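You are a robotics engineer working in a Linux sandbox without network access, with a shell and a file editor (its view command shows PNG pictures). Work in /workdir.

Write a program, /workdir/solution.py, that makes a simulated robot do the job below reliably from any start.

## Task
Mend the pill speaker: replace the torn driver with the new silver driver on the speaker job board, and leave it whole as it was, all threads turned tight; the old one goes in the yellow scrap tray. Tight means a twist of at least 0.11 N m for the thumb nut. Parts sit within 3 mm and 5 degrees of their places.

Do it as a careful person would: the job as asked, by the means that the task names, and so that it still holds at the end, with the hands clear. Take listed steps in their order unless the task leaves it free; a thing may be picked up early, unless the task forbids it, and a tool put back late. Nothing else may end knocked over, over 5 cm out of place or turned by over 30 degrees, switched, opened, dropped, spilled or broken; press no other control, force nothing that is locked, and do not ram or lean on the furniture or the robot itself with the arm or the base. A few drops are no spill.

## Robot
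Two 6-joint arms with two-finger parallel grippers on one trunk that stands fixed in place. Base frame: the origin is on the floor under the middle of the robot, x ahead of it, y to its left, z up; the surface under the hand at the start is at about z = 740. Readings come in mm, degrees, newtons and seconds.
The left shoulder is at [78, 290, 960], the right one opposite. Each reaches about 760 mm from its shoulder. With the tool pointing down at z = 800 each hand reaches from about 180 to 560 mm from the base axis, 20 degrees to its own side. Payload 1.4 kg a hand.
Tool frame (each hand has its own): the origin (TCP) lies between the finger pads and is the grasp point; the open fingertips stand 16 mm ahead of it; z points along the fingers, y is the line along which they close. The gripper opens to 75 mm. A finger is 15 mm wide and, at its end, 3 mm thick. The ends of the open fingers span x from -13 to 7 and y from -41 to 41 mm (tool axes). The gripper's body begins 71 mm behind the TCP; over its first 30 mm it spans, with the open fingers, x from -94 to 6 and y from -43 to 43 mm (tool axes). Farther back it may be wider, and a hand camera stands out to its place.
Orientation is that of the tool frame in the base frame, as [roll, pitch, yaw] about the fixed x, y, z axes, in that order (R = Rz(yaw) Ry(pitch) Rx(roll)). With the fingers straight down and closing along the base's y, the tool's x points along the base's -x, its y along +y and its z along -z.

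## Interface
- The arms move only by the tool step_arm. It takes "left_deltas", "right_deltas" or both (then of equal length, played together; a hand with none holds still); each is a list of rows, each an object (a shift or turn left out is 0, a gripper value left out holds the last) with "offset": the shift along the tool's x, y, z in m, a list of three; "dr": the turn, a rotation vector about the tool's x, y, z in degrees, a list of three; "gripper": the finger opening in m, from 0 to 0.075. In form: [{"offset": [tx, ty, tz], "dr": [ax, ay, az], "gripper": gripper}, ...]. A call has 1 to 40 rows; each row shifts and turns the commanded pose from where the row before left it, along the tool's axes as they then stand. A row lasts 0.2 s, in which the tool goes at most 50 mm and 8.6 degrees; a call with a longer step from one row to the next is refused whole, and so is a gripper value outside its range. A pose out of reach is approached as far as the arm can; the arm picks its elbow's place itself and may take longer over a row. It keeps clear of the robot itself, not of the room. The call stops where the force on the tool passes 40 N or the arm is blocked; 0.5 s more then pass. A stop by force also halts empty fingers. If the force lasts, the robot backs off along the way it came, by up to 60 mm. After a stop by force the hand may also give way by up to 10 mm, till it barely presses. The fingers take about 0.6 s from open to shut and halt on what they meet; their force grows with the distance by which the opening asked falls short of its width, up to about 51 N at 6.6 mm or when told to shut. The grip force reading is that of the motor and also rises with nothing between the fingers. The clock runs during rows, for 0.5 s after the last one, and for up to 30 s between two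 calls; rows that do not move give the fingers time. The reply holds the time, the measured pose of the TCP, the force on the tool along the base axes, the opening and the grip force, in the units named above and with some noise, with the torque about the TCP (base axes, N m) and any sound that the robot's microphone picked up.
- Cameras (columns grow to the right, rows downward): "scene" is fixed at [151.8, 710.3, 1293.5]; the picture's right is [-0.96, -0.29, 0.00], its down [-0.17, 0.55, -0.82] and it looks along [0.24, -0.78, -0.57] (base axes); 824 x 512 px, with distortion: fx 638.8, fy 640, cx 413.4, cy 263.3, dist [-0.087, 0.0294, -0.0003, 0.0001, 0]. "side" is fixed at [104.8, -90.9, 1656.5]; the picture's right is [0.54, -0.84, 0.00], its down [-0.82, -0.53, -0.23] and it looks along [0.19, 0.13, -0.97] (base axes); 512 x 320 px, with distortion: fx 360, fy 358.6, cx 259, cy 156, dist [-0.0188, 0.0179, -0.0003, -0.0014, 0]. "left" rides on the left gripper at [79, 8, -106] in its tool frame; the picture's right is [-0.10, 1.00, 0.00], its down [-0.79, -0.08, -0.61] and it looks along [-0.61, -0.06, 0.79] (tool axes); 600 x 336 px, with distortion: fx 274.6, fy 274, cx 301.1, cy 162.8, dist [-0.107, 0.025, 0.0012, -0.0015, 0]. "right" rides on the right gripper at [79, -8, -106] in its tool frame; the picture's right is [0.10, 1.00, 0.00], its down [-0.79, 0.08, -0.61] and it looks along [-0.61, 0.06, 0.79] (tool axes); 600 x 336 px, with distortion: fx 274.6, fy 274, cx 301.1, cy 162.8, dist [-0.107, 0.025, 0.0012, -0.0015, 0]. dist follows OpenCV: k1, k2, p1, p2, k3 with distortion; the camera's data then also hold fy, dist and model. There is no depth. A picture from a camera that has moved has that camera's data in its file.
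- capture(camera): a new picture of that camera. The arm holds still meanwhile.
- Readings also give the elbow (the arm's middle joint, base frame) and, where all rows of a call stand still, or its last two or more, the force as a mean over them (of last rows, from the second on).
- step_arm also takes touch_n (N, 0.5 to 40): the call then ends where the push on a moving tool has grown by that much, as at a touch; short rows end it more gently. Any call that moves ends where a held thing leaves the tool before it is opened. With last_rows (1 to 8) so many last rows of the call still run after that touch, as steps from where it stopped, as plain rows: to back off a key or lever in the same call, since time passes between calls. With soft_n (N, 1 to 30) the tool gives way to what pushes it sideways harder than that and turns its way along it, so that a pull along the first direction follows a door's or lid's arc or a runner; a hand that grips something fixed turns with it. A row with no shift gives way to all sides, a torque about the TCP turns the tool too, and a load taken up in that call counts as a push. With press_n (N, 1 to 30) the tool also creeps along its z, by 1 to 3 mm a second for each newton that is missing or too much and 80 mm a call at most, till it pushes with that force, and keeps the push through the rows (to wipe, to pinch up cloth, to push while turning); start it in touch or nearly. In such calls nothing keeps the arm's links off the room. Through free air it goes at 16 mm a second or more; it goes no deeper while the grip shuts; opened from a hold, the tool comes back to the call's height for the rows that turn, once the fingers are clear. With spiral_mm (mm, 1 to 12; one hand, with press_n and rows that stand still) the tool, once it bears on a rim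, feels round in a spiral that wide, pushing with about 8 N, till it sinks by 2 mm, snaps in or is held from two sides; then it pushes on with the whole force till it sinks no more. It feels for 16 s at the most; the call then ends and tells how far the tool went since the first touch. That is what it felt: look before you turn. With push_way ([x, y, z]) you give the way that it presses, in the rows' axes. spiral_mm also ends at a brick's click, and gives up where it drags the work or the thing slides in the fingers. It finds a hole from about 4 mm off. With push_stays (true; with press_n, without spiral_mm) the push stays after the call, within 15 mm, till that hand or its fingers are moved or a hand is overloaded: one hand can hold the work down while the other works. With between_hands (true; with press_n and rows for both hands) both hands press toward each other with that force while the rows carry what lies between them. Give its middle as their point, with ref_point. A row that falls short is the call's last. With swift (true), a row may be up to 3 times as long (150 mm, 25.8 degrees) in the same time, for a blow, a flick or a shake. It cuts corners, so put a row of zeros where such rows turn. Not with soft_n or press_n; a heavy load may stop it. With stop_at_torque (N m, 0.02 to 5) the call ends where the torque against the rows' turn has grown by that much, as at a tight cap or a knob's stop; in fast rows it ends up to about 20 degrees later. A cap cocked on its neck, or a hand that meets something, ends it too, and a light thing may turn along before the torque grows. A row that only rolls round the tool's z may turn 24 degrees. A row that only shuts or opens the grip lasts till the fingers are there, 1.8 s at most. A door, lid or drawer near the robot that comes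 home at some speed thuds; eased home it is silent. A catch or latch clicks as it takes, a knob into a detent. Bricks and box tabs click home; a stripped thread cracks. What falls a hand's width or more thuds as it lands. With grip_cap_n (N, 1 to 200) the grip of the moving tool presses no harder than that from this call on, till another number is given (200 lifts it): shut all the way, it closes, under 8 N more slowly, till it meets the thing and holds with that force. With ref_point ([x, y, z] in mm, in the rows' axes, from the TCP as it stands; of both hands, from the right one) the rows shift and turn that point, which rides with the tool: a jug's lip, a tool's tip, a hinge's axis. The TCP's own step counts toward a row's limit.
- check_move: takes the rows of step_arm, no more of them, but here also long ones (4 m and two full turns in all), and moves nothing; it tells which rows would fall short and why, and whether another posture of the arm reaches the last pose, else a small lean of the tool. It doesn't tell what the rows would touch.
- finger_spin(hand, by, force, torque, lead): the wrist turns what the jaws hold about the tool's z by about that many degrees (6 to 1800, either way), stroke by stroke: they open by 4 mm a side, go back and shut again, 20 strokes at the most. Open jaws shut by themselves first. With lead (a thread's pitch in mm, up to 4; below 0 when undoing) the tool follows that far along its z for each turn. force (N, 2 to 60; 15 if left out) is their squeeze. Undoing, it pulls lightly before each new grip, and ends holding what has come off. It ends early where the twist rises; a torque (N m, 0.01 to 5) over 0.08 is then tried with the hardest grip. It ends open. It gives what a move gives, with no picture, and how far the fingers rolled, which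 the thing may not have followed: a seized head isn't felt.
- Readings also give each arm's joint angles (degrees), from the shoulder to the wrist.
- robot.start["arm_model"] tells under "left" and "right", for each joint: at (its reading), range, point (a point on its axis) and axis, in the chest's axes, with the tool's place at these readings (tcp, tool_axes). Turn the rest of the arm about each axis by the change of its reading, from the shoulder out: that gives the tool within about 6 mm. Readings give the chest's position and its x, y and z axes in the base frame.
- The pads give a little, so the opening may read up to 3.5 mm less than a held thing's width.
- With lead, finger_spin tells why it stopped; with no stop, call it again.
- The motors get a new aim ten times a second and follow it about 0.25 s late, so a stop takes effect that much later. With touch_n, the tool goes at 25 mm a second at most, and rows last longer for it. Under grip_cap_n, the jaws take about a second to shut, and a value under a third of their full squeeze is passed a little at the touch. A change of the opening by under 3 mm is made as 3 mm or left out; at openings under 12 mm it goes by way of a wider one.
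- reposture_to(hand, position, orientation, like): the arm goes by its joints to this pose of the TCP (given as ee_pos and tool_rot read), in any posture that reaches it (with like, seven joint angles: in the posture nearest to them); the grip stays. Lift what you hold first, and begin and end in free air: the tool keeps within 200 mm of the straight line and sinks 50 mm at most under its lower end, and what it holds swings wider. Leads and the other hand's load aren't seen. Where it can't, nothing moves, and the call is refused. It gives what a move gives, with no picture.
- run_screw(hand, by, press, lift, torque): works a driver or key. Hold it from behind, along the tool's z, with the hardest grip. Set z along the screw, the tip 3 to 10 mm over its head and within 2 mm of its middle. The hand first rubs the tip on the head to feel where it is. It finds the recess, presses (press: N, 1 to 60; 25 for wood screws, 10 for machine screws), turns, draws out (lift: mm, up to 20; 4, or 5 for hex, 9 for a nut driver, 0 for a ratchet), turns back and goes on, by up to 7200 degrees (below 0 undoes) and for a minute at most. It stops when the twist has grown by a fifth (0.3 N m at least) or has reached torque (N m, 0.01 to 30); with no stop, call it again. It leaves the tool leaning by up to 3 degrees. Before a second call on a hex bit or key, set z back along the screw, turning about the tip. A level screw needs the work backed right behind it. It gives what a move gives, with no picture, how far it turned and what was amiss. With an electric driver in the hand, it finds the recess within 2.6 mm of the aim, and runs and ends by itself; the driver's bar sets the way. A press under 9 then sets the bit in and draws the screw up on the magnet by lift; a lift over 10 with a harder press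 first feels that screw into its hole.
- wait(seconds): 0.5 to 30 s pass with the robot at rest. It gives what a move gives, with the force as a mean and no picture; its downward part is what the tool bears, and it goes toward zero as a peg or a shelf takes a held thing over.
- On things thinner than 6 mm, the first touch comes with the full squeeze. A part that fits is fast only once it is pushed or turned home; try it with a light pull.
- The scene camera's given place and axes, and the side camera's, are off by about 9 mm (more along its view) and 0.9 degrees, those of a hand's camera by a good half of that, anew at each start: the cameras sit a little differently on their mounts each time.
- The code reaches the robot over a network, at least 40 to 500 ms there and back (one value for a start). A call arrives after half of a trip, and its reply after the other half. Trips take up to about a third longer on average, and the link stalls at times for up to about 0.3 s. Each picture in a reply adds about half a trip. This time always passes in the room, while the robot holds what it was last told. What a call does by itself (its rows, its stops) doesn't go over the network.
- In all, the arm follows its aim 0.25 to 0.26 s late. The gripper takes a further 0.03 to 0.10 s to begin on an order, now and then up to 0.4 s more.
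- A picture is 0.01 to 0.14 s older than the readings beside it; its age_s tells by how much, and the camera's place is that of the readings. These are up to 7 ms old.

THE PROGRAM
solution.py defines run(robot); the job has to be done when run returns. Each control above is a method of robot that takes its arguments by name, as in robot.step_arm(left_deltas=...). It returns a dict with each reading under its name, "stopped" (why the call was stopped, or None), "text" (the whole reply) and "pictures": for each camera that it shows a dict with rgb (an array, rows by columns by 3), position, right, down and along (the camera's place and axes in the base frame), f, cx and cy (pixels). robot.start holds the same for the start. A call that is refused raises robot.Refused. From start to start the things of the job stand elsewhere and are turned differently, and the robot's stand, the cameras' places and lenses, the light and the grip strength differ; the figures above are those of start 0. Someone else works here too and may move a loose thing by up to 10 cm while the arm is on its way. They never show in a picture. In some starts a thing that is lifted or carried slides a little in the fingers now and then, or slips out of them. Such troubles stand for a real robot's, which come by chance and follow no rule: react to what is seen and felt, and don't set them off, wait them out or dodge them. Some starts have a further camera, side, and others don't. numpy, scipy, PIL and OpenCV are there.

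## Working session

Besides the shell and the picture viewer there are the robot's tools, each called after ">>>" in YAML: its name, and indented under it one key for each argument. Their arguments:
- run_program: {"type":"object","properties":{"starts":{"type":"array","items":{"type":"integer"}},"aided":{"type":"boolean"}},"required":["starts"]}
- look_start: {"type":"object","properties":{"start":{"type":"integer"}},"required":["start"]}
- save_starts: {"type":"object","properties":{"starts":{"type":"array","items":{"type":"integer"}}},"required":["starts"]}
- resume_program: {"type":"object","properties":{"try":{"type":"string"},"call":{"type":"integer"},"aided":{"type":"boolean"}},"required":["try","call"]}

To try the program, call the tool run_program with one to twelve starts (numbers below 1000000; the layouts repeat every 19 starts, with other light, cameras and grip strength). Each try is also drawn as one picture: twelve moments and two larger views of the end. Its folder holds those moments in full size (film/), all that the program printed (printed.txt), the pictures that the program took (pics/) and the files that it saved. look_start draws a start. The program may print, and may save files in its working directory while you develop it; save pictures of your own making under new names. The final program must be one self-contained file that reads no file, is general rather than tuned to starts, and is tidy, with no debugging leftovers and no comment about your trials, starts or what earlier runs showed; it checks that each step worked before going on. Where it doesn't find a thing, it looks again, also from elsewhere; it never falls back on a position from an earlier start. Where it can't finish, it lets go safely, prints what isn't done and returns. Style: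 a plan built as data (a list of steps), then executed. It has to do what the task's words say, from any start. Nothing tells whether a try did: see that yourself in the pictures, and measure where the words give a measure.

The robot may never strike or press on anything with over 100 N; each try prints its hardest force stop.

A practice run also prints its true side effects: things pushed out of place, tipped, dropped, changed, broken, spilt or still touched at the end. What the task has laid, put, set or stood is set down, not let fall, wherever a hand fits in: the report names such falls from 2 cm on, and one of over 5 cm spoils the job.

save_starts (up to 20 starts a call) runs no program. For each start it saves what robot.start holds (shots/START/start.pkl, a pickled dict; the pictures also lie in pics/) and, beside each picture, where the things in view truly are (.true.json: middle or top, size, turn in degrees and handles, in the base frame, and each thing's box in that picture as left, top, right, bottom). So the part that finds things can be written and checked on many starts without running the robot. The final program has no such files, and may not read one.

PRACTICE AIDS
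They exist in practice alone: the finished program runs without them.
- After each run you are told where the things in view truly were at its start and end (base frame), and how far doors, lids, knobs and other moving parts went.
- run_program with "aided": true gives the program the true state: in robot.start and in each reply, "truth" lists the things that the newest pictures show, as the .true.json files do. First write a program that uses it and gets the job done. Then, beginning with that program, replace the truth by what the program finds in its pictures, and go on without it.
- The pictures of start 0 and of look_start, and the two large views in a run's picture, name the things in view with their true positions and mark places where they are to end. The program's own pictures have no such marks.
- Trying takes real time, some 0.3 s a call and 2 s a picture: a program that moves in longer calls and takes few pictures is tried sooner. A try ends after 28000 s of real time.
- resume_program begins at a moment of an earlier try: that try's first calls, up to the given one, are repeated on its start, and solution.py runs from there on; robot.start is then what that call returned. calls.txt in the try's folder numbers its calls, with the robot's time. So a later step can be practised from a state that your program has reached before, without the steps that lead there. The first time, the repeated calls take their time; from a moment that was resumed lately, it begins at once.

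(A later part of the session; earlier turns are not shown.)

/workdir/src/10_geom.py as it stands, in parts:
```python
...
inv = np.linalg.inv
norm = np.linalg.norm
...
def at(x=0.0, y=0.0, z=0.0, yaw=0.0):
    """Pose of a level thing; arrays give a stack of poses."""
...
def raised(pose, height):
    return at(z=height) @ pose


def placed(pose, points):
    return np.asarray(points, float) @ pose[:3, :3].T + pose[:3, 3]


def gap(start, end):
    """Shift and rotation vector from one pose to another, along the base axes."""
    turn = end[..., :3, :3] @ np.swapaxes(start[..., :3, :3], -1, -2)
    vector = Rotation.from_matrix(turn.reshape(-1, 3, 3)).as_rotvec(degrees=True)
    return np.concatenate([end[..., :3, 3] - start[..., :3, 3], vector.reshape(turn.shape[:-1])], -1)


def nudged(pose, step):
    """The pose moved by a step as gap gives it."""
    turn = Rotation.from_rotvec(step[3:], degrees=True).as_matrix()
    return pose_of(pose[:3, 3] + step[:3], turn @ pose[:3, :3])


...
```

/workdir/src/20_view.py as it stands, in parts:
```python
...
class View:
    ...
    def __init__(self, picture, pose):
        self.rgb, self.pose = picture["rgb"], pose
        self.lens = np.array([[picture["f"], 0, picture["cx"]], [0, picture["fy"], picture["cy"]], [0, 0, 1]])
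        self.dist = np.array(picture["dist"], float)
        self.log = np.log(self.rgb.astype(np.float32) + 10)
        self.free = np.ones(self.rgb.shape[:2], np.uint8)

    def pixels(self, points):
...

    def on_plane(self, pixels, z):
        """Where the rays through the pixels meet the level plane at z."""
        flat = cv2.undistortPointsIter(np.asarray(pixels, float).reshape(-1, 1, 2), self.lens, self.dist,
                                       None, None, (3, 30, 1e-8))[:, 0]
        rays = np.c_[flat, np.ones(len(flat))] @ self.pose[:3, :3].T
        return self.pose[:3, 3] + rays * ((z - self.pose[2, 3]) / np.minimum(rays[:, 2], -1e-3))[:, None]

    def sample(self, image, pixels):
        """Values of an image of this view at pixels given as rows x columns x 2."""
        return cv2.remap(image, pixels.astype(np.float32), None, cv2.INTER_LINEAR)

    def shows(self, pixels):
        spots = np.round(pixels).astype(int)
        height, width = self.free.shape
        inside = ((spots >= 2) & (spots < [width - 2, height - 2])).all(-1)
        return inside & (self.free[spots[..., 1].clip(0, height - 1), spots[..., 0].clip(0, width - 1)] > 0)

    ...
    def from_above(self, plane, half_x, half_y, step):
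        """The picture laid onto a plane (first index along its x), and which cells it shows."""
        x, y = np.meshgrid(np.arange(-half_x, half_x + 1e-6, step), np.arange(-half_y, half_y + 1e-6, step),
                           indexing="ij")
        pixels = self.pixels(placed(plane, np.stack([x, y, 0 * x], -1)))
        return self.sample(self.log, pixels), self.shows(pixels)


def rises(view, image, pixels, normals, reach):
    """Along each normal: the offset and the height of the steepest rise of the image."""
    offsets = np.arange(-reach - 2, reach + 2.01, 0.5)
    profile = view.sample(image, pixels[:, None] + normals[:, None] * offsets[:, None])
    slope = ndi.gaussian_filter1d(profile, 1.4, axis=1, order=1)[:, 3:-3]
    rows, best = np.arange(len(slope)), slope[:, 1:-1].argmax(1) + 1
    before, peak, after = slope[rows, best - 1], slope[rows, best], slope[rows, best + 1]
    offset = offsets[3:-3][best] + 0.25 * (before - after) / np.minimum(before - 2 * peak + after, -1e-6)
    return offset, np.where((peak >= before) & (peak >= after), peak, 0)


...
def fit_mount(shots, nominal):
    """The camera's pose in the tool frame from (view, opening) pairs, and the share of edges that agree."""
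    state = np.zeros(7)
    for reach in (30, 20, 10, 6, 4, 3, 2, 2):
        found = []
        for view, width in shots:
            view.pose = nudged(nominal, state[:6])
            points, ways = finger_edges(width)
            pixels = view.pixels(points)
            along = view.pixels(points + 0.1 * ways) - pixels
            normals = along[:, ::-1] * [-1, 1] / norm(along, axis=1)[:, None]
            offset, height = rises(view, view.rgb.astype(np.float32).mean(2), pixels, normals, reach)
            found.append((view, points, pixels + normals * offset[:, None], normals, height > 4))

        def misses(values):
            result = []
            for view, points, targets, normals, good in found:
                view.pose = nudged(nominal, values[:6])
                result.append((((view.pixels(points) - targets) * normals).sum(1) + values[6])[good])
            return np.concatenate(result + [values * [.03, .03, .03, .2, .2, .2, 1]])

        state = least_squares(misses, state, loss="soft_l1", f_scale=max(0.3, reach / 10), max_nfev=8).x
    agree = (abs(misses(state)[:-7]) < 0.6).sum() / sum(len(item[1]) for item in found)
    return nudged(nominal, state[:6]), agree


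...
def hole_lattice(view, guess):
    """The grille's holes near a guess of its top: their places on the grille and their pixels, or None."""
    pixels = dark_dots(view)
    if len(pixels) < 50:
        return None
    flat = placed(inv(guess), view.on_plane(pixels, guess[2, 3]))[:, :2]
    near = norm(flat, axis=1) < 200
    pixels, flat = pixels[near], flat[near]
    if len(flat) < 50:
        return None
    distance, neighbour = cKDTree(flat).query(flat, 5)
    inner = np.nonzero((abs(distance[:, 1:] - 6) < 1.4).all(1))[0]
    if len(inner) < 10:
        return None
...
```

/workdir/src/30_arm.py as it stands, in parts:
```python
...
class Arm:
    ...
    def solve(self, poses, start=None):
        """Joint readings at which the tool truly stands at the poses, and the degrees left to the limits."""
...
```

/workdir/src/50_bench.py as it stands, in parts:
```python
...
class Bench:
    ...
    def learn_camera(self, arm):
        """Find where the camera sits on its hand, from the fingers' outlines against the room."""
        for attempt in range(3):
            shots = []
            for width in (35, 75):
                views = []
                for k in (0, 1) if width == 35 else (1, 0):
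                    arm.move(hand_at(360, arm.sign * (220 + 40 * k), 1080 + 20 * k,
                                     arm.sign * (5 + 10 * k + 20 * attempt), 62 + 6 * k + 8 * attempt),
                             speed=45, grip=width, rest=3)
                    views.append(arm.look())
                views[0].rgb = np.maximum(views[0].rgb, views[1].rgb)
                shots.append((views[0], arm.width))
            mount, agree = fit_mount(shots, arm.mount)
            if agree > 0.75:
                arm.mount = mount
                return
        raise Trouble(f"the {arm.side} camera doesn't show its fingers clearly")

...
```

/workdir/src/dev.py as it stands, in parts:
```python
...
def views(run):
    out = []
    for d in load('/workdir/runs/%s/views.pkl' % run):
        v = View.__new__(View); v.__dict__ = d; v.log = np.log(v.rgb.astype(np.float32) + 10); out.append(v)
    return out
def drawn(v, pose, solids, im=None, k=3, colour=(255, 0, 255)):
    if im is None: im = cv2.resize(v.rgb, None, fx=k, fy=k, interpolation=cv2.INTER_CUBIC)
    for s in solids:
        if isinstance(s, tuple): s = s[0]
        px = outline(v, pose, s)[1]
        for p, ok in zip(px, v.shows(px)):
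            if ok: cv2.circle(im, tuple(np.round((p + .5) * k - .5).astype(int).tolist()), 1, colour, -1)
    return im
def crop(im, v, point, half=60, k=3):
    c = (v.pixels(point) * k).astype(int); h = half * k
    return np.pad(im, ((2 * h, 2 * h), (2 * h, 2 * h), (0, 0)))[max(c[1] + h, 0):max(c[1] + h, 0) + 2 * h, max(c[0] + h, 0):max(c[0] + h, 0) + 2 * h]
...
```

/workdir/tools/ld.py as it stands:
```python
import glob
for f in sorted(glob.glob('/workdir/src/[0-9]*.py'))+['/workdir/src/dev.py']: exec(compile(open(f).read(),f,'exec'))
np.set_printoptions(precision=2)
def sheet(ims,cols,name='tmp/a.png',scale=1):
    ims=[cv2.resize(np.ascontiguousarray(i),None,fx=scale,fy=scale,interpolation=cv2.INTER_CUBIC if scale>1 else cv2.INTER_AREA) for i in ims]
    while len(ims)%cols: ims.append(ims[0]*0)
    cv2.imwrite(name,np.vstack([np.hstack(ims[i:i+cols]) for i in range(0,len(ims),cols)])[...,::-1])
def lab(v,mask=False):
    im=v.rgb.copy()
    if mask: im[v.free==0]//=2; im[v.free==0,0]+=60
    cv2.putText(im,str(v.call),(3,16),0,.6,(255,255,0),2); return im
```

View /workdir/tmp/a.png

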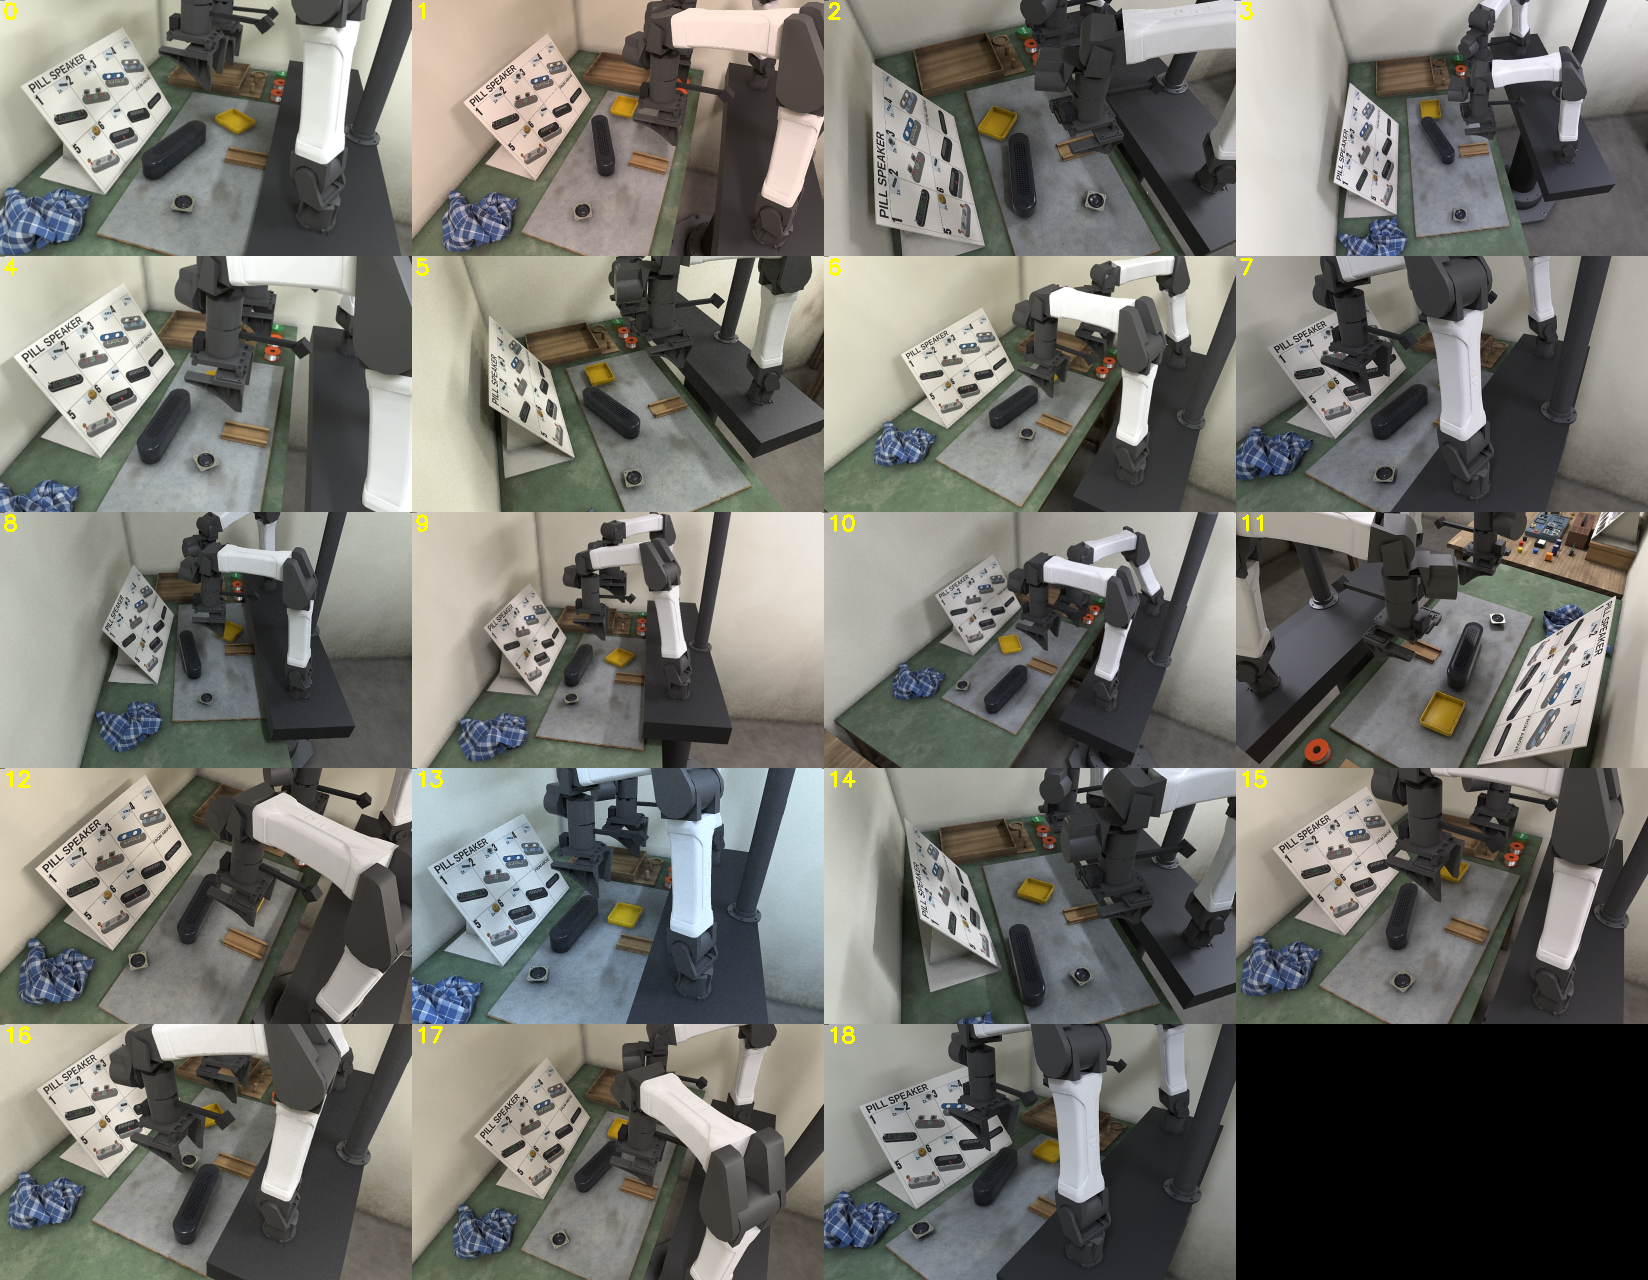

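```bash
cd /workdir; cat > tools/rect.py <<'EOF'
def rect(v,plane,hx,hy,step=0.15,grid=10):
    x,y=np.meshgrid(np.arange(-hx,hx,step),np.arange(hy,-hy,-step))
    px=v.pixels(placed(plane,np.stack([x,y,0*x],-1)))
    im=cv2.remap(v.rgb,px.astype(np.float32),None,cv2.INTER_CUBIC)
    im=(255*(im/255.)**.7).astype(np.uint8)
    for g in range(-int(hx)//grid*grid,int(hx)+1,grid):
        for h in range(-int(hy)//grid*grid,int(hy)+1,grid):
            cv2.circle(im,(int((g+hx)/step),int((hy-h)/step)),3 if g==0 or h==0 else 1,(255,0,255),-1)
    return im
EOF
python - <<'EOF'
exec(open('tools/ld.py').read()); exec(open('tools/rect.py').read())
vs={v.call:v for v in views('019_start0')}
S=at(419.3,105.3,0,69.5)
sheet([rect(vs[231],raised(S,794),115,30),rect(vs[239],raised(S,794),115,30),rect(vs[256],raised(S,785),115,30),rect(vs[260],raised(S,785),115,30)],1)
EOF
```

```text
(no output)
```

View /workdir/tmp/a.png

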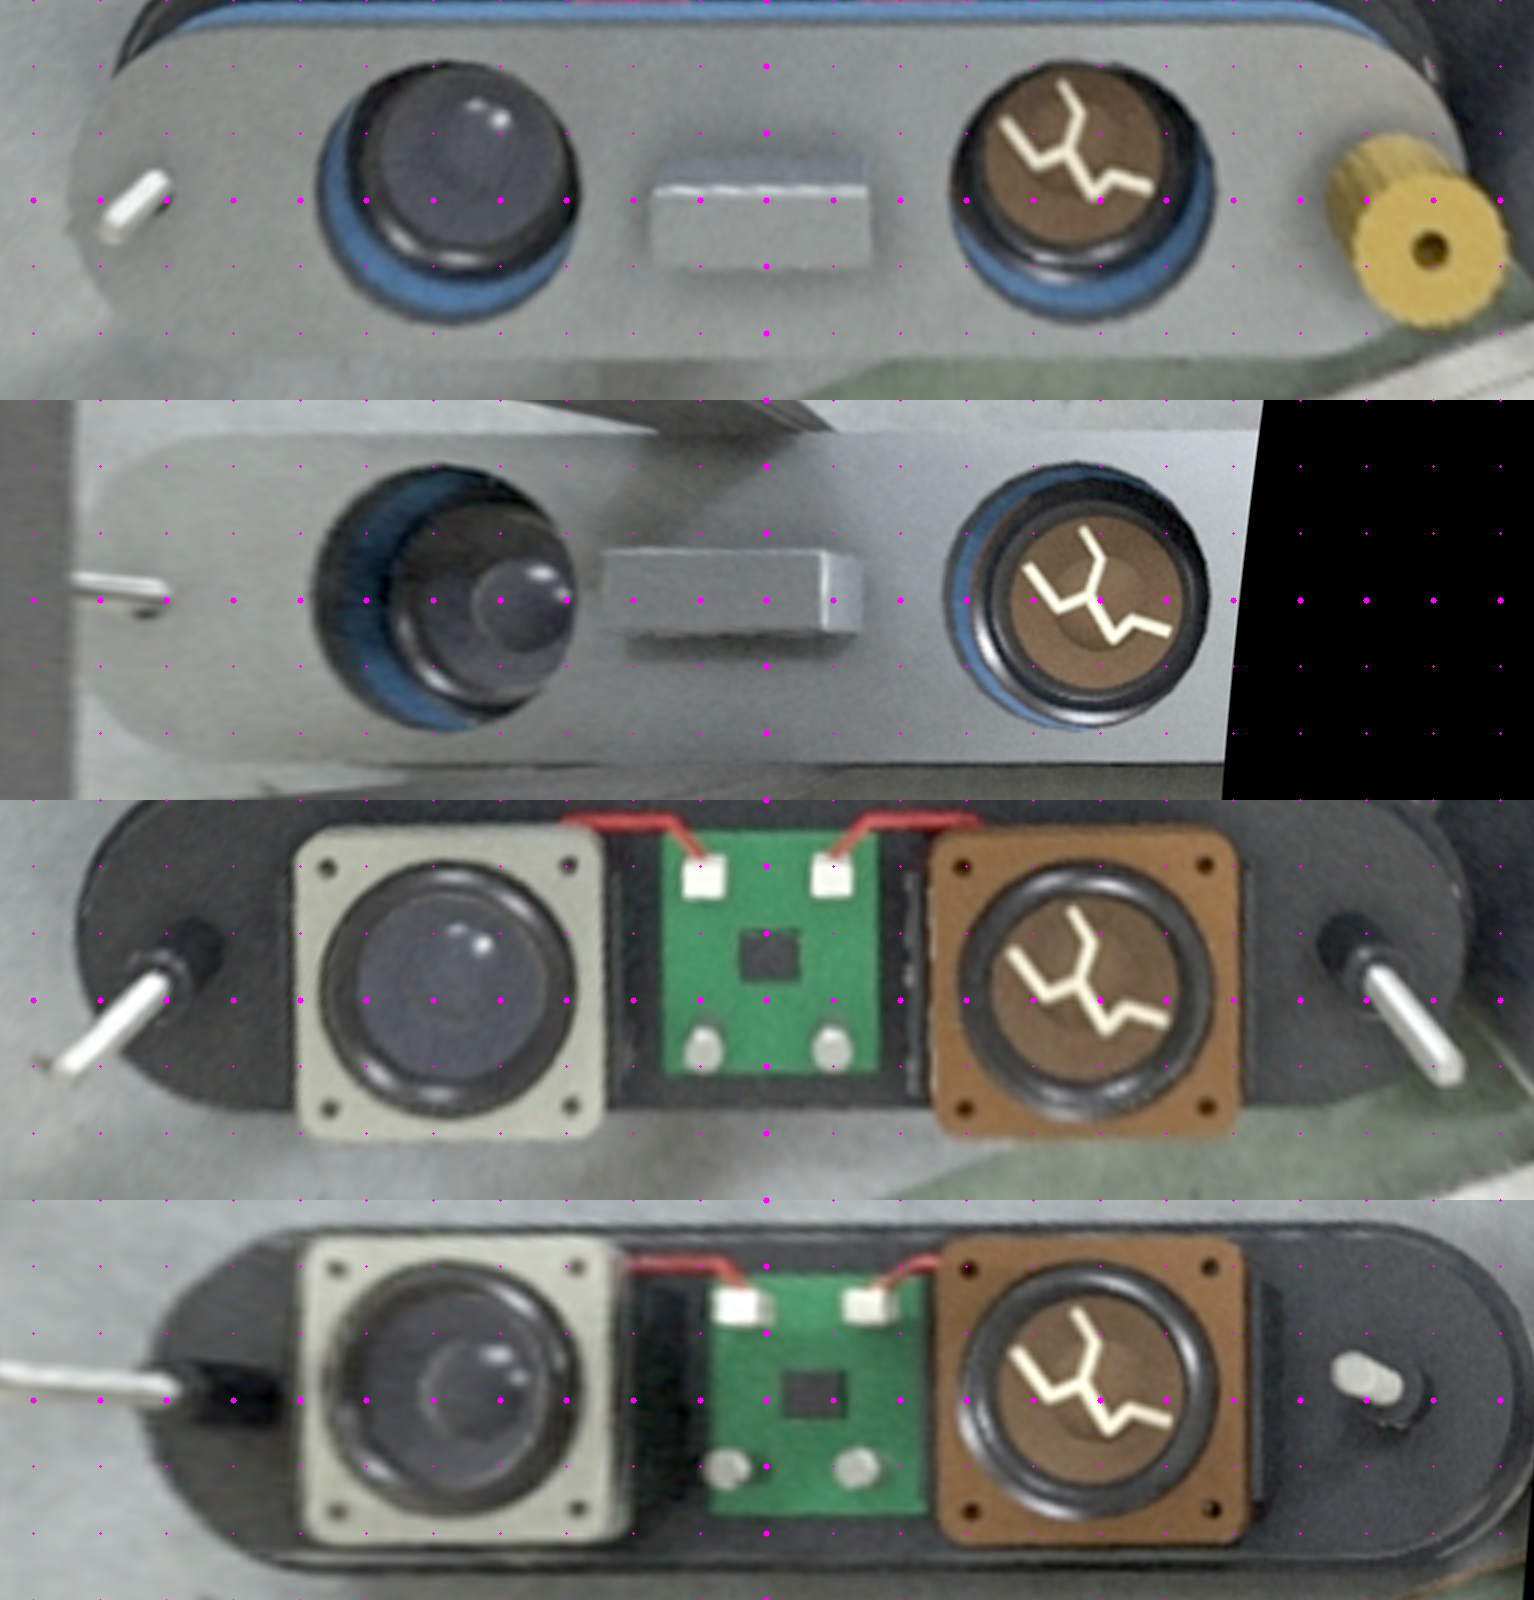

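```bash
cd /workdir
cat > src/25_fit.py <<'EOF'


# ---------------------------------------------------------------- fitting shapes to pictures

def disc(radius, z, x=0.0, y=0.0):
    angles = np.linspace(0, 2 * np.pi, 32, endpoint=False) + np.pi / 32
    return np.c_[x + radius * np.cos(angles), y + radius * np.sin(angles), np.full(32, float(z))]


def slab(length, width, radius, z):
    """A level rectangle with rounded corners."""
    points = disc(radius, z)
    points[:, :2] += np.sign(points[:, :2]) * [length / 2 - radius, width / 2 - radius]
    return points


def outline(view, pose, solid):
    """Points about 3 pixels apart on the outline of a convex solid, their pixels and the outward normals."""
    local = placed(inv(view.pose) @ pose, solid)
    flat = local[:, :2] / np.maximum(local[:, 2:], 5) * view.lens[0, 0]
    order = cv2.convexHull(flat.astype(np.float32), returnPoints=False)[:, 0]
    order = np.r_[order, order[0]]
    run = np.r_[0, np.cumsum(norm(np.diff(flat[order], axis=0), axis=1))]
    stops = np.linspace(0, run[-1], int(np.clip(run[-1] / 3, 10, 200)), endpoint=False)
    points, ahead = (np.array([np.interp(stops + step, run, column) for column in solid[order].T]).T
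                     for step in (0, 0.3))
    pixels = view.pixels(placed(pose, points))
    along = view.pixels(placed(pose, ahead)) - pixels
    return points, pixels, along[:, ::-1] * [1, -1] / (norm(along, axis=1)[:, None] + 1e-9)


def fit_shape(view, start, edges, spread, reach=12):
    """Move a pose till the edges lie on the picture's own; returns it and the share of edges that agree.

    An edge is a convex solid with the colour that rises on the way out of it (None: any change).
    spread tells how far the pose may be off along and about its own axes."""
    state, pose, agree = np.zeros(6 + len(edges)), start, 0.0

    def moved(values):
        return start @ nudged(np.eye(4), values[:6] * spread)

    for reach in [size for size in (30, 20, 12, 8, 5, 3, 2, 2) if size <= reach]:
        slopes, misses, total = [], [], 0
        poses = [moved(state[:6] + step) for step in 0.01 * np.eye(6)]
        for k, (solid, colour) in enumerate(edges):
            points, pixels, normals = outline(view, pose, solid)
            swell = 0.4 * np.eye(len(edges))[k]
            pixels = pixels + normals * (swell @ state[6:])
            offset, height = rises(view, colour, pixels, normals, reach)
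            shown = view.shows(pixels)
            good = shown & (height > 0.015) & view.shows(pixels + normals * offset[:, None])
            before = view.pixels(placed(pose, points[good]))
            shifts = [((view.pixels(placed(other, points[good])) - before) * normals[good]).sum(1) / 0.01
                      for other in poses]
            slopes.append(np.c_[np.array(shifts).T, np.tile(swell, (good.sum(), 1))])
            misses.append(offset[good])
            total += shown.sum()
        slope, miss = np.vstack(slopes), np.concatenate(misses)
        if len(miss) < 10:
            return pose, 0.0
        step = 0 * state
        for scale in np.geomspace(reach, max(0.7, reach / 5), 5):
            weight = min(1, 100 / len(miss)) / max(1, reach / 4) / (1 + ((miss - slope @ step) / scale) ** 2) ** 2
            step = np.linalg.solve(slope.T * weight @ slope + np.eye(len(state)), slope.T @ (weight * miss) - state)
        state = state + step
        pose, agree = moved(state), (abs(miss - slope @ step) < 0.8).sum() / max(total, 25)
    return pose, agree


# The parts' edges; each part's frame has its origin in the middle of its underside, x along its length.
DARK, PALE = np.ones(3) / 3, -np.ones(3) / 3
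BRASS, BLUE, GREEN = np.array([-1, -0.3, 1.3]), np.array([1, 0, -1.0]), np.array([1, -1, 0.0])
STUD_X, DRIVER_X, STUD_TOP = 93.0, 47.6, 55.0

NUT_EDGES = [(np.vstack([disc(10.2, 0), disc(10.2, 10)]), BRASS)]
DRIVER_EDGES = [(np.vstack([disc(19, 23), disc(18.3, 24.3), disc(16.7, 25)]), DARK), (slab(46, 46, 4.5, 23), None)] + [
    (disc(1.7, 23, x, y), DARK) for x in (-18, 18) for y in (-18, 18)]
GASKET_EDGES = [(np.vstack([slab(212, 50, 25, 0), slab(212, 50, 25, 5)]), BLUE)] + [
    (disc(radius, 5, x), None) for radius, x in ((19.8, DRIVER_X), (19.8, -DRIVER_X))]
PLATE_EDGES = [(slab(212, 50, 25, 4), None)] + [(disc(19.8, 4, x), None) for x in (DRIVER_X, -DRIVER_X)]
STUD_EDGES = [(np.vstack([disc(2, 46, x), disc(2, STUD_TOP - 1.4, x), disc(1, STUD_TOP - 0.2, x)]), PALE)
              for x in (STUD_X, -STUD_X)]
HOUSING_EDGES = [(np.vstack([slab(226, 54, 27, 0), slab(230, 58, 29, 3), slab(230, 58, 29, 22)]), DARK)]
BOARD_EDGES = [(slab(34, 39, 0.5, 26), GREEN)]


def shifted(edges, pose):
    return [(placed(pose, solid), colour) for solid, colour in edges]
EOF
python - <<'EOF'
p='/workdir/src/20_view.py'; s=open(p).read()
old=s[s.index("def rises("):s.index("    rows, best =")]
new='''def rises(view, colour, pixels, normals, reach):
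    """Along each normal: the offset and the height of the steepest rise of a colour (None: of any change)."""
    offsets = np.arange(-reach - 2, reach + 2.01, 0.5)
    profile = view.sample(view.log, pixels[:, None] + normals[:, None] * offsets[:, None])
    slope = ndi.gaussian_filter1d(profile, 1.4, axis=1, order=1)[:, 3:-3]
    slope = norm(slope, axis=2) / 3 ** 0.5 if colour is None else slope @ colour
'''
s=s.replace(old,new)
s=s.replace("rises(view, view.rgb.astype(np.float32).mean(2), pixels, normals, reach)","rises(view, np.ones(3) / 3, pixels, normals, reach)").replace("height > 4))","height > 0.03))")
s=s.replace("        self.log = np.log(self.rgb.astype(np.float32) + 10)","        self.log = np.log(self.rgb.astype(np.float32) + 30)")
open(p,'w').write(s)
p='/workdir/src/dev.py'; s=open(p).read(); s=s.replace("np.float32) + 10)","np.float32) + 30)"); open(p,'w').write(s)
p='/workdir/src/50_bench.py'; s=open(p).read(); s=s.replace("views[0].rgb = np.maximum(views[0].rgb, views[1].rgb)","views[0].log = np.maximum(views[0].log, views[1].log)"); open(p,'w').write(s)
EOF
cat > tools/t6.py <<'EOF'
exec(open('tools/ld.py').read()); import time
vs={v.call:v for v in views('019_start0')}
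S=at(419.3,105.3,749,69.5); ims=[]
def t(c,g,e,sp=[8,8,1.5,.4,.4,3],reach=12,show=True):
    t0=time.time(); p,a=fit_shape(vs[c],g,e,sp,reach); print(c,gap(np.eye(4),inv(g)@p),'%.2f'%a,'%.2fs'%(time.time()-t0))
    if show: ims.append(drawn(vs[c],p,e,k=2)[:450,200:1000])
    return p
for c in (231,233,235,237,239): t(c,raised(S,41),PLATE_EDGES,show=c in(231,239))
for c in (256,258,260,262):
    p=t(c,S,shifted(DRIVER_EDGES,at(-DRIVER_X,0,13))+shifted(DRIVER_EDGES,at(DRIVER_X,0,13)),show=False)
    print('  drv',end=' '); t(c,p@at(-DRIVER_X,0,13),DRIVER_EDGES,[3,3,.01,.01,.01,2],5,False)
    print('  drv',end=' '); t(c,p@at(DRIVER_X,0,13),DRIVER_EDGES,[3,3,.01,.01,.01,2],5,False)
    print('  stud',end=' '); t(c,p,STUD_EDGES,[3,3,.01,.01,.01,2],5,False)
    print('  hous',end=' '); t(c,p,HOUSING_EDGES,[3,3,.01,.01,.01,2],5,False)
    ims.append(drawn(vs[c],p,shifted(DRIVER_EDGES,at(-DRIVER_X,0,13))+shifted(DRIVER_EDGES,at(DRIVER_X,0,13))+STUD_EDGES+HOUSING_EDGES+BOARD_EDGES,k=2)[:450,200:1000])
sheet(ims,2)
EOF
python tools/t6.py
```

```text
231 [-0.44  2.48  0.46 -0.08  0.03 -1.14] 0.47 0.02s
233 [-1.32  0.71  0.48  0.01 -0.28 -0.05] 0.82 0.02s
235 [-1.2   0.38  0.2   0.01 -0.38  0.08] 0.89 0.01s
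237 [-1.12  0.36  0.02 -0.01 -0.27  0.16] 0.90 0.01s
239 [-1.14  0.43  0.06  0.06 -0.29  0.11] 0.90 0.01s
256 [-0.03  2.35  0.18 -0.05  0.    0.34] 0.76 0.04s
  drv 256 [ 0.03 -0.02  0.    0.    0.    0.15] 0.86 0.01s
  drv 256 [-0.03 -0.06  0.   -0.   -0.    0.16] 0.68 0.01s
  stud 256 [ 0.43 -0.27 -0.    0.   -0.   -0.48] 0.36 0.01s
  hous 256 [-0.07 -1.8  -0.    0.   -0.   -0.03] 0.70 0.00s
258 [0.25 1.99 1.21 0.01 0.06 0.27] 0.80 0.04s
  drv 258 [ 0.    0.02  0.   -0.    0.   -0.08] 0.96 0.01s
  drv 258 [ 0.06  0.2   0.    0.   -0.    0.78] 0.60 0.01s
  stud 258 [-0.  0.  0. -0.  0.  0.] 0.00 0.00s
  hous 258 [ 0.34 -0.34 -0.   -0.    0.   -0.24] 0.98 0.00s
260 [ 1.17  1.68  0.17  0.02 -0.06  0.12] 0.79 0.04s
  drv 260 [ 0.05  0.03  0.   -0.    0.    0.23] 0.94 0.01s
  drv 260 [-0.08 -0.06  0.    0.    0.    0.3 ] 0.76 0.01s
  stud 260 [-0.   -0.15  0.   -0.   -0.   -0.13] 0.00 0.00s
  hous 260 [-1.06 -0.14 -0.    0.   -0.    0.01] 0.85 0.00s
262 [ 1.19  1.47  0.3   0.11 -0.33 -0.04] 0.81 0.04s
  drv 262 [ 0.16  0.02 -0.   -0.    0.    0.03] 0.95 0.01s
  drv 262 [-0.05 -0.04  0.    0.    0.    0.23] 0.78 0.01s
  stud 262 [-1.35  0.43  0.    0.   -0.    0.31] 0.00 0.00s
  hous 262 [-1.66 -0.14 -0.   -0.    0.    0.04] 0.73 0.00s
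```

View /workdir/tmp/a.png

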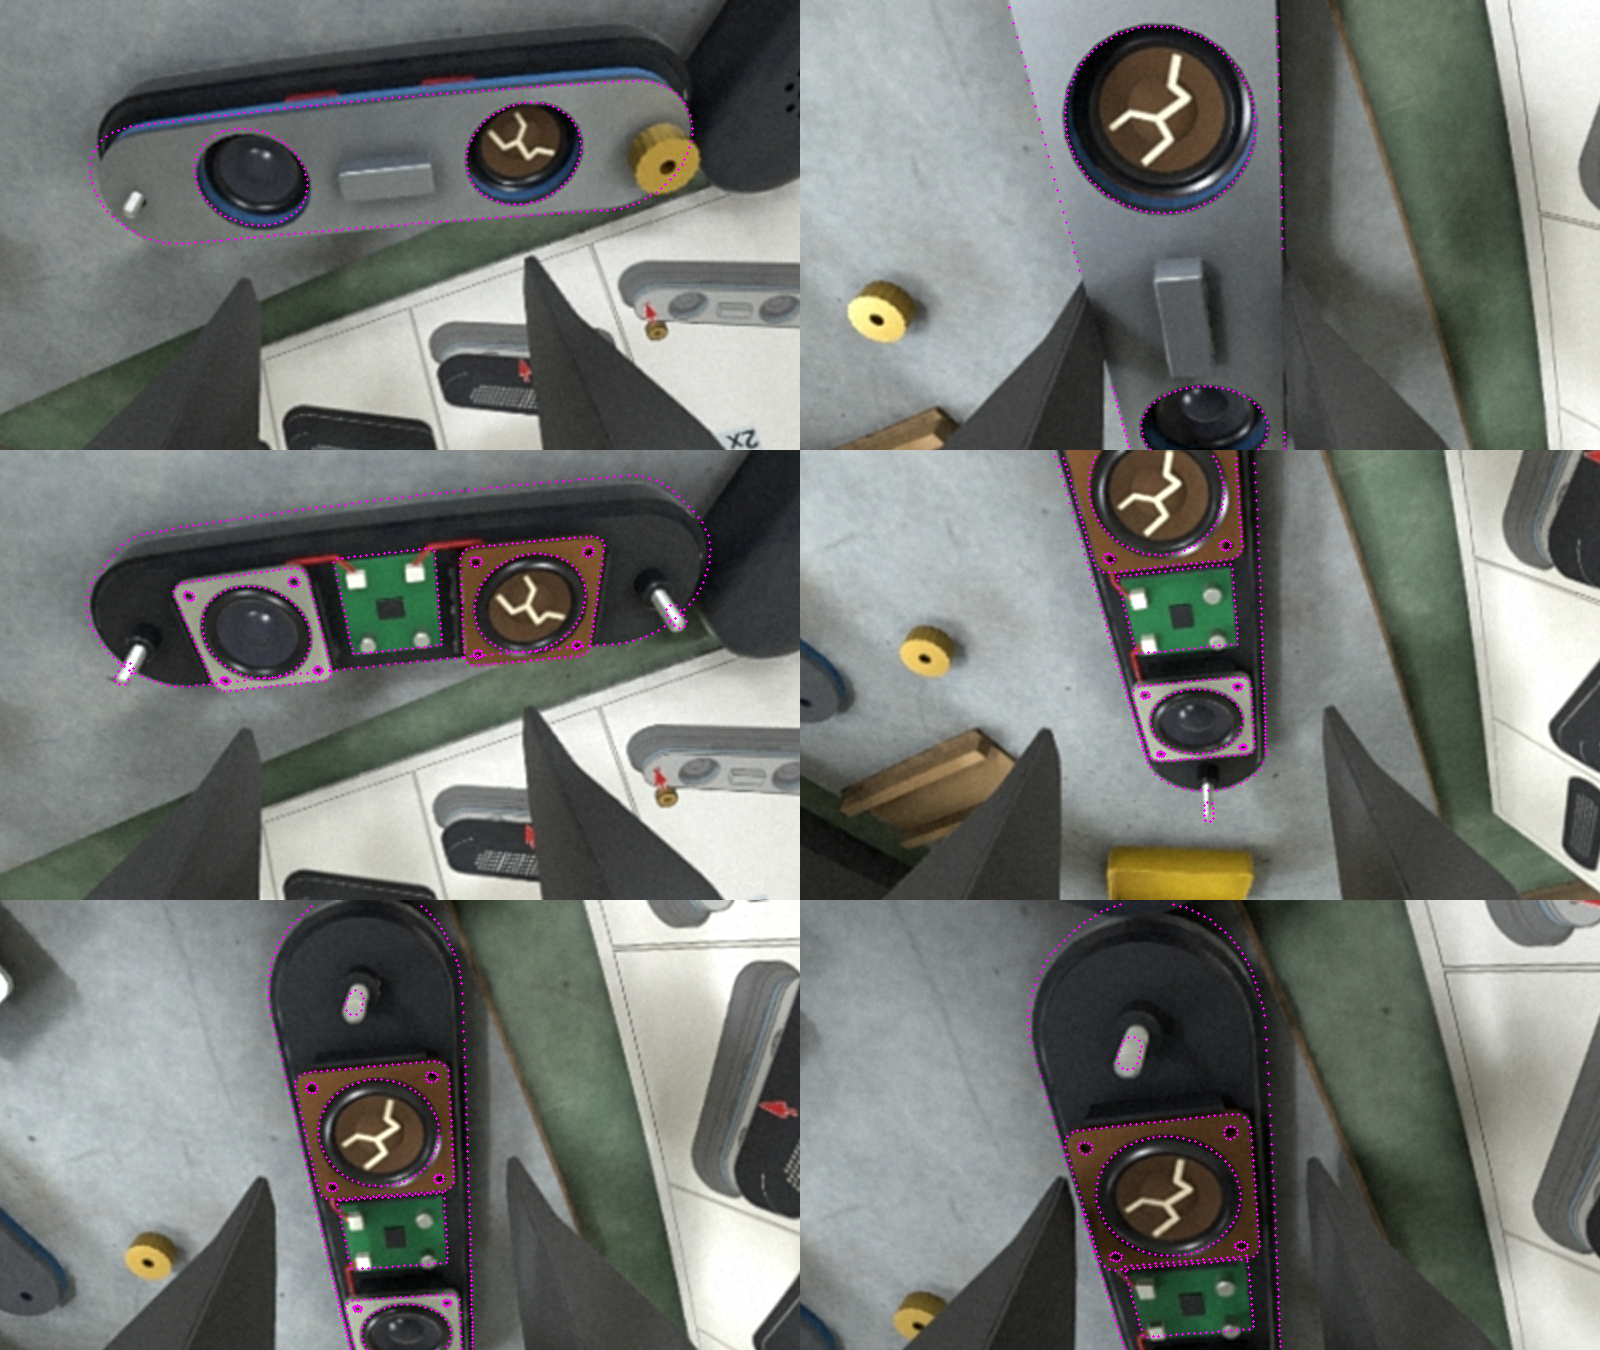

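```bash
cd /workdir; python - <<'EOF'
p='/workdir/src/20_view.py'; s=open(p).read()
old=s[s.index("    def on_plane("):s.index("    def sample(")]
new='''    def on_plane(self, pixels, plane):
        """Where the rays through the pixels meet the xy plane of a pose: x and y in that pose's frame."""
        flat = cv2.undistortPointsIter(np.asarray(pixels, float).reshape(-1, 1, 2), self.lens, self.dist,
                                       None, None, (3, 30, 1e-8))[:, 0]
        camera = inv(plane) @ self.pose
        rays = np.c_[flat, np.ones(len(flat))] @ camera[:3, :3].T
        return camera[:2, 3] - rays[:, :2] * (camera[2, 3] / np.minimum(rays[:, 2:], -1e-3))

'''
s=s.replace(old,new).replace("flat = placed(inv(guess), view.on_plane(pixels, guess[2, 3]))[:, :2]","flat = view.on_plane(pixels, guess)")
open(p,'w').write(s)
p='/workdir/src/25_fit.py'; s=open(p).read()
new='''def seek_shape(view, guess, edges, span, swing, allowed=None):
    """The pose, up to span mm and swing degrees from a guess, that has most of its edges on the picture's."""
    step = 0.6 if span < 20 else 1.5
    plane = guess @ at(z=max(np.median(solid[:, 2]) for solid, _ in edges))
    spots, ways, colours = [], [], []
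    for solid, colour in edges:
        _, pixels, normals = outline(view, guess, solid)
        keep = view.shows(pixels) if span < 20 else norm(view.on_plane(pixels, plane), axis=1) < 200
        if keep.sum() > 1:
            pixels, normals = pixels[keep][::2], normals[keep][::2]
            spots.append(view.on_plane(pixels, plane) @ [1, 1j])
            along = view.on_plane(pixels + normals[:, ::-1] * [-0.2, 0.2], plane) @ [1, 1j] - spots[-1]
            ways.append(np.angle(along * 1j))
            colours += [colour] * len(pixels)
    if not spots:
        return guess, 0.0
    spots, ways = np.concatenate(spots) / step, np.concatenate(ways)
    rim, half = int(abs(spots).max()) + 2, int(span / step)
    flat, shown = view.from_above(plane, (rim + half) * step, (rim + half) * step, step)
    slope = [ndi.gaussian_filter(flat, (1.2, 1.2, 0), order=order) * 1.2 for order in ((1, 0, 0), (0, 1, 0))]
    shown, strengths, best = ndi.binary_erosion(shown, iterations=3), {}, (guess, -1.0)

    def strength(colour, way):
        if (id(colour), way) not in strengths:
            cos, sin = np.cos(way * np.pi / 12), np.sin(way * np.pi / 12)
            across, along = slope[0] * cos + slope[1] * sin, slope[1] * cos - slope[0] * sin
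            across, along = (norm(part, axis=2) / 3 ** 0.5 if colour is None else part @ colour
                             for part in (across, along))
            rise = np.maximum(across - abs(along), 0)
            strengths[id(colour), way] = np.where(shown, rise / (rise + 0.04), 0.12).astype(np.float32)
        return strengths[id(colour), way]

    turns = int(np.radians(swing) * rim / 1.5)
    for turn in np.radians(swing) * np.arange(-turns, turns + 1) / max(turns, 1):
        score = np.zeros((2 * half + 1, 2 * half + 1), np.float32)
        for spot, way, colour in zip(spots * np.exp(1j * turn), np.round((ways + turn) * 12 / np.pi) % 24, colours):
            i, j = rim + round(spot.real), rim + round(spot.imag)
            score += strength(colour, way)[i:i + 2 * half + 1, j:j + 2 * half + 1]
        if allowed is not None:
            score *= allowed
        i, j = np.unravel_index(score.argmax(), score.shape)
        if score[i, j] / len(spots) > best[1]:
            best = guess @ at((i - half) * step, (j - half) * step, 0, np.degrees(turn)), score[i, j] / len(spots)
    return best


def fit_shape('''
s=s.replace("def fit_shape(",new,1).replace("spread, reach=12):","spread, reach=3):").replace("(30, 20, 12, 8, 5, 3, 2, 2)","(12, 8, 5, 3, 2, 1.5, 1.5)")
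s=s.replace("disc(2, 46, x), disc(2, STUD_TOP - 1.4, x), disc(1, STUD_TOP - 0.2, x)","disc(2.5, 46, x), disc(2.5, STUD_TOP - 1.2, x), disc(1.4, STUD_TOP, x)")
open(p,'w').write(s)
EOF
cat > tools/t6.py <<'EOF'
exec(open('tools/ld.py').read()); import time
vs={v.call:v for v in views('019_start0')}
S=at(419.3,105.3,749,69.5); ims=[]
def t(c,g,e,sp=[3,3,1.5,.4,.4,1],span=10,swing=4,show=True):
    t0=time.time(); p,sc=seek_shape(vs[c],g,e,span,swing) if span else (g,0)
    p,a=fit_shape(vs[c],p,e,sp); print(c,gap(np.eye(4),inv(g)@p),'%.2f %.2f'%(sc,a),'%.2fs'%(time.time()-t0))
    if show: ims.append(crop(drawn(vs[c],p,e,k=2),vs[c],p[:3,3],130,2))
    return p
for c in (231,233,235,237,239): t(c,raised(S,41),PLATE_EDGES,show=c in(231,))
for c in (256,258,260,262):
    p=t(c,S,shifted(DRIVER_EDGES,at(-DRIVER_X,0,13))+shifted(DRIVER_EDGES,at(DRIVER_X,0,13)),show=False)
    print('  stud',end=' '); t(c,p,STUD_EDGES,[3,3,.01,.01,.01,2],0,0,c in (256,))
t(254,at(227,230,754,90),PLATE_EDGES)
t(254,at(280,180,754,20),PLATE_EDGES,span=120,swing=90)
t(254,at(280,180,749,20),DRIVER_EDGES,span=120,swing=45)
t(258,at(280,180,749,20),NUT_EDGES,span=120,swing=0)
sheet(ims,3)
EOF
python tools/t6.py
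```

```text
231 [-0.26  0.77 -0.54 -0.1  -0.09  0.2 ] 0.67 0.86 0.25s
233 [-1.33  0.71  0.46  0.02 -0.28 -0.05] 0.62 0.84 0.22s
235 [-1.2   0.38  0.21  0.01 -0.38  0.08] 0.69 0.90 0.22s
237 [-1.12  0.36  0.01 -0.01 -0.27  0.17] 0.73 0.92 0.21s
239 [-1.14  0.44  0.06  0.06 -0.29  0.1 ] 0.69 0.91 0.18s
256 [-0.05  2.33  0.17 -0.04  0.03  0.36] 0.72 0.77 0.12s
  stud 256 [-0.92 -1.54 -0.    0.   -0.    0.58] 0.00 0.56 0.01s
258 [0.03 1.89 0.97 0.02 0.14 0.12] 0.73 0.79 0.10s
  stud 258 [ 0.  0.  0. -0.  0. -0.] 0.00 0.00 0.00s
260 [ 1.19  1.7   0.19  0.02 -0.07  0.13] 0.72 0.82 0.11s
  stud 260 [-1.29  0.09  0.   -0.   -0.    0.03] 0.00 0.44 0.00s
262 [ 1.13  1.46  0.26  0.1  -0.3  -0.04] 0.65 0.82 0.11s
  stud 262 [-1.09  0.09  0.   -0.   -0.    0.06] 0.00 0.56 0.00s
254 [-0.74  0.13  0.2   0.05 -0.25  0.78] 0.52 0.89 0.22s
254 [-32.24  64.51   0.18   0.02  -0.07  69.98] 0.41 0.60 0.26s
254 [ 72.41  60.38   0.79   0.04  -0.02 -12.73] 0.56 0.75 0.08s
258 [  2.74 -58.28  -0.15  -0.    -0.01   0.02] 0.84 0.97 0.01s
```

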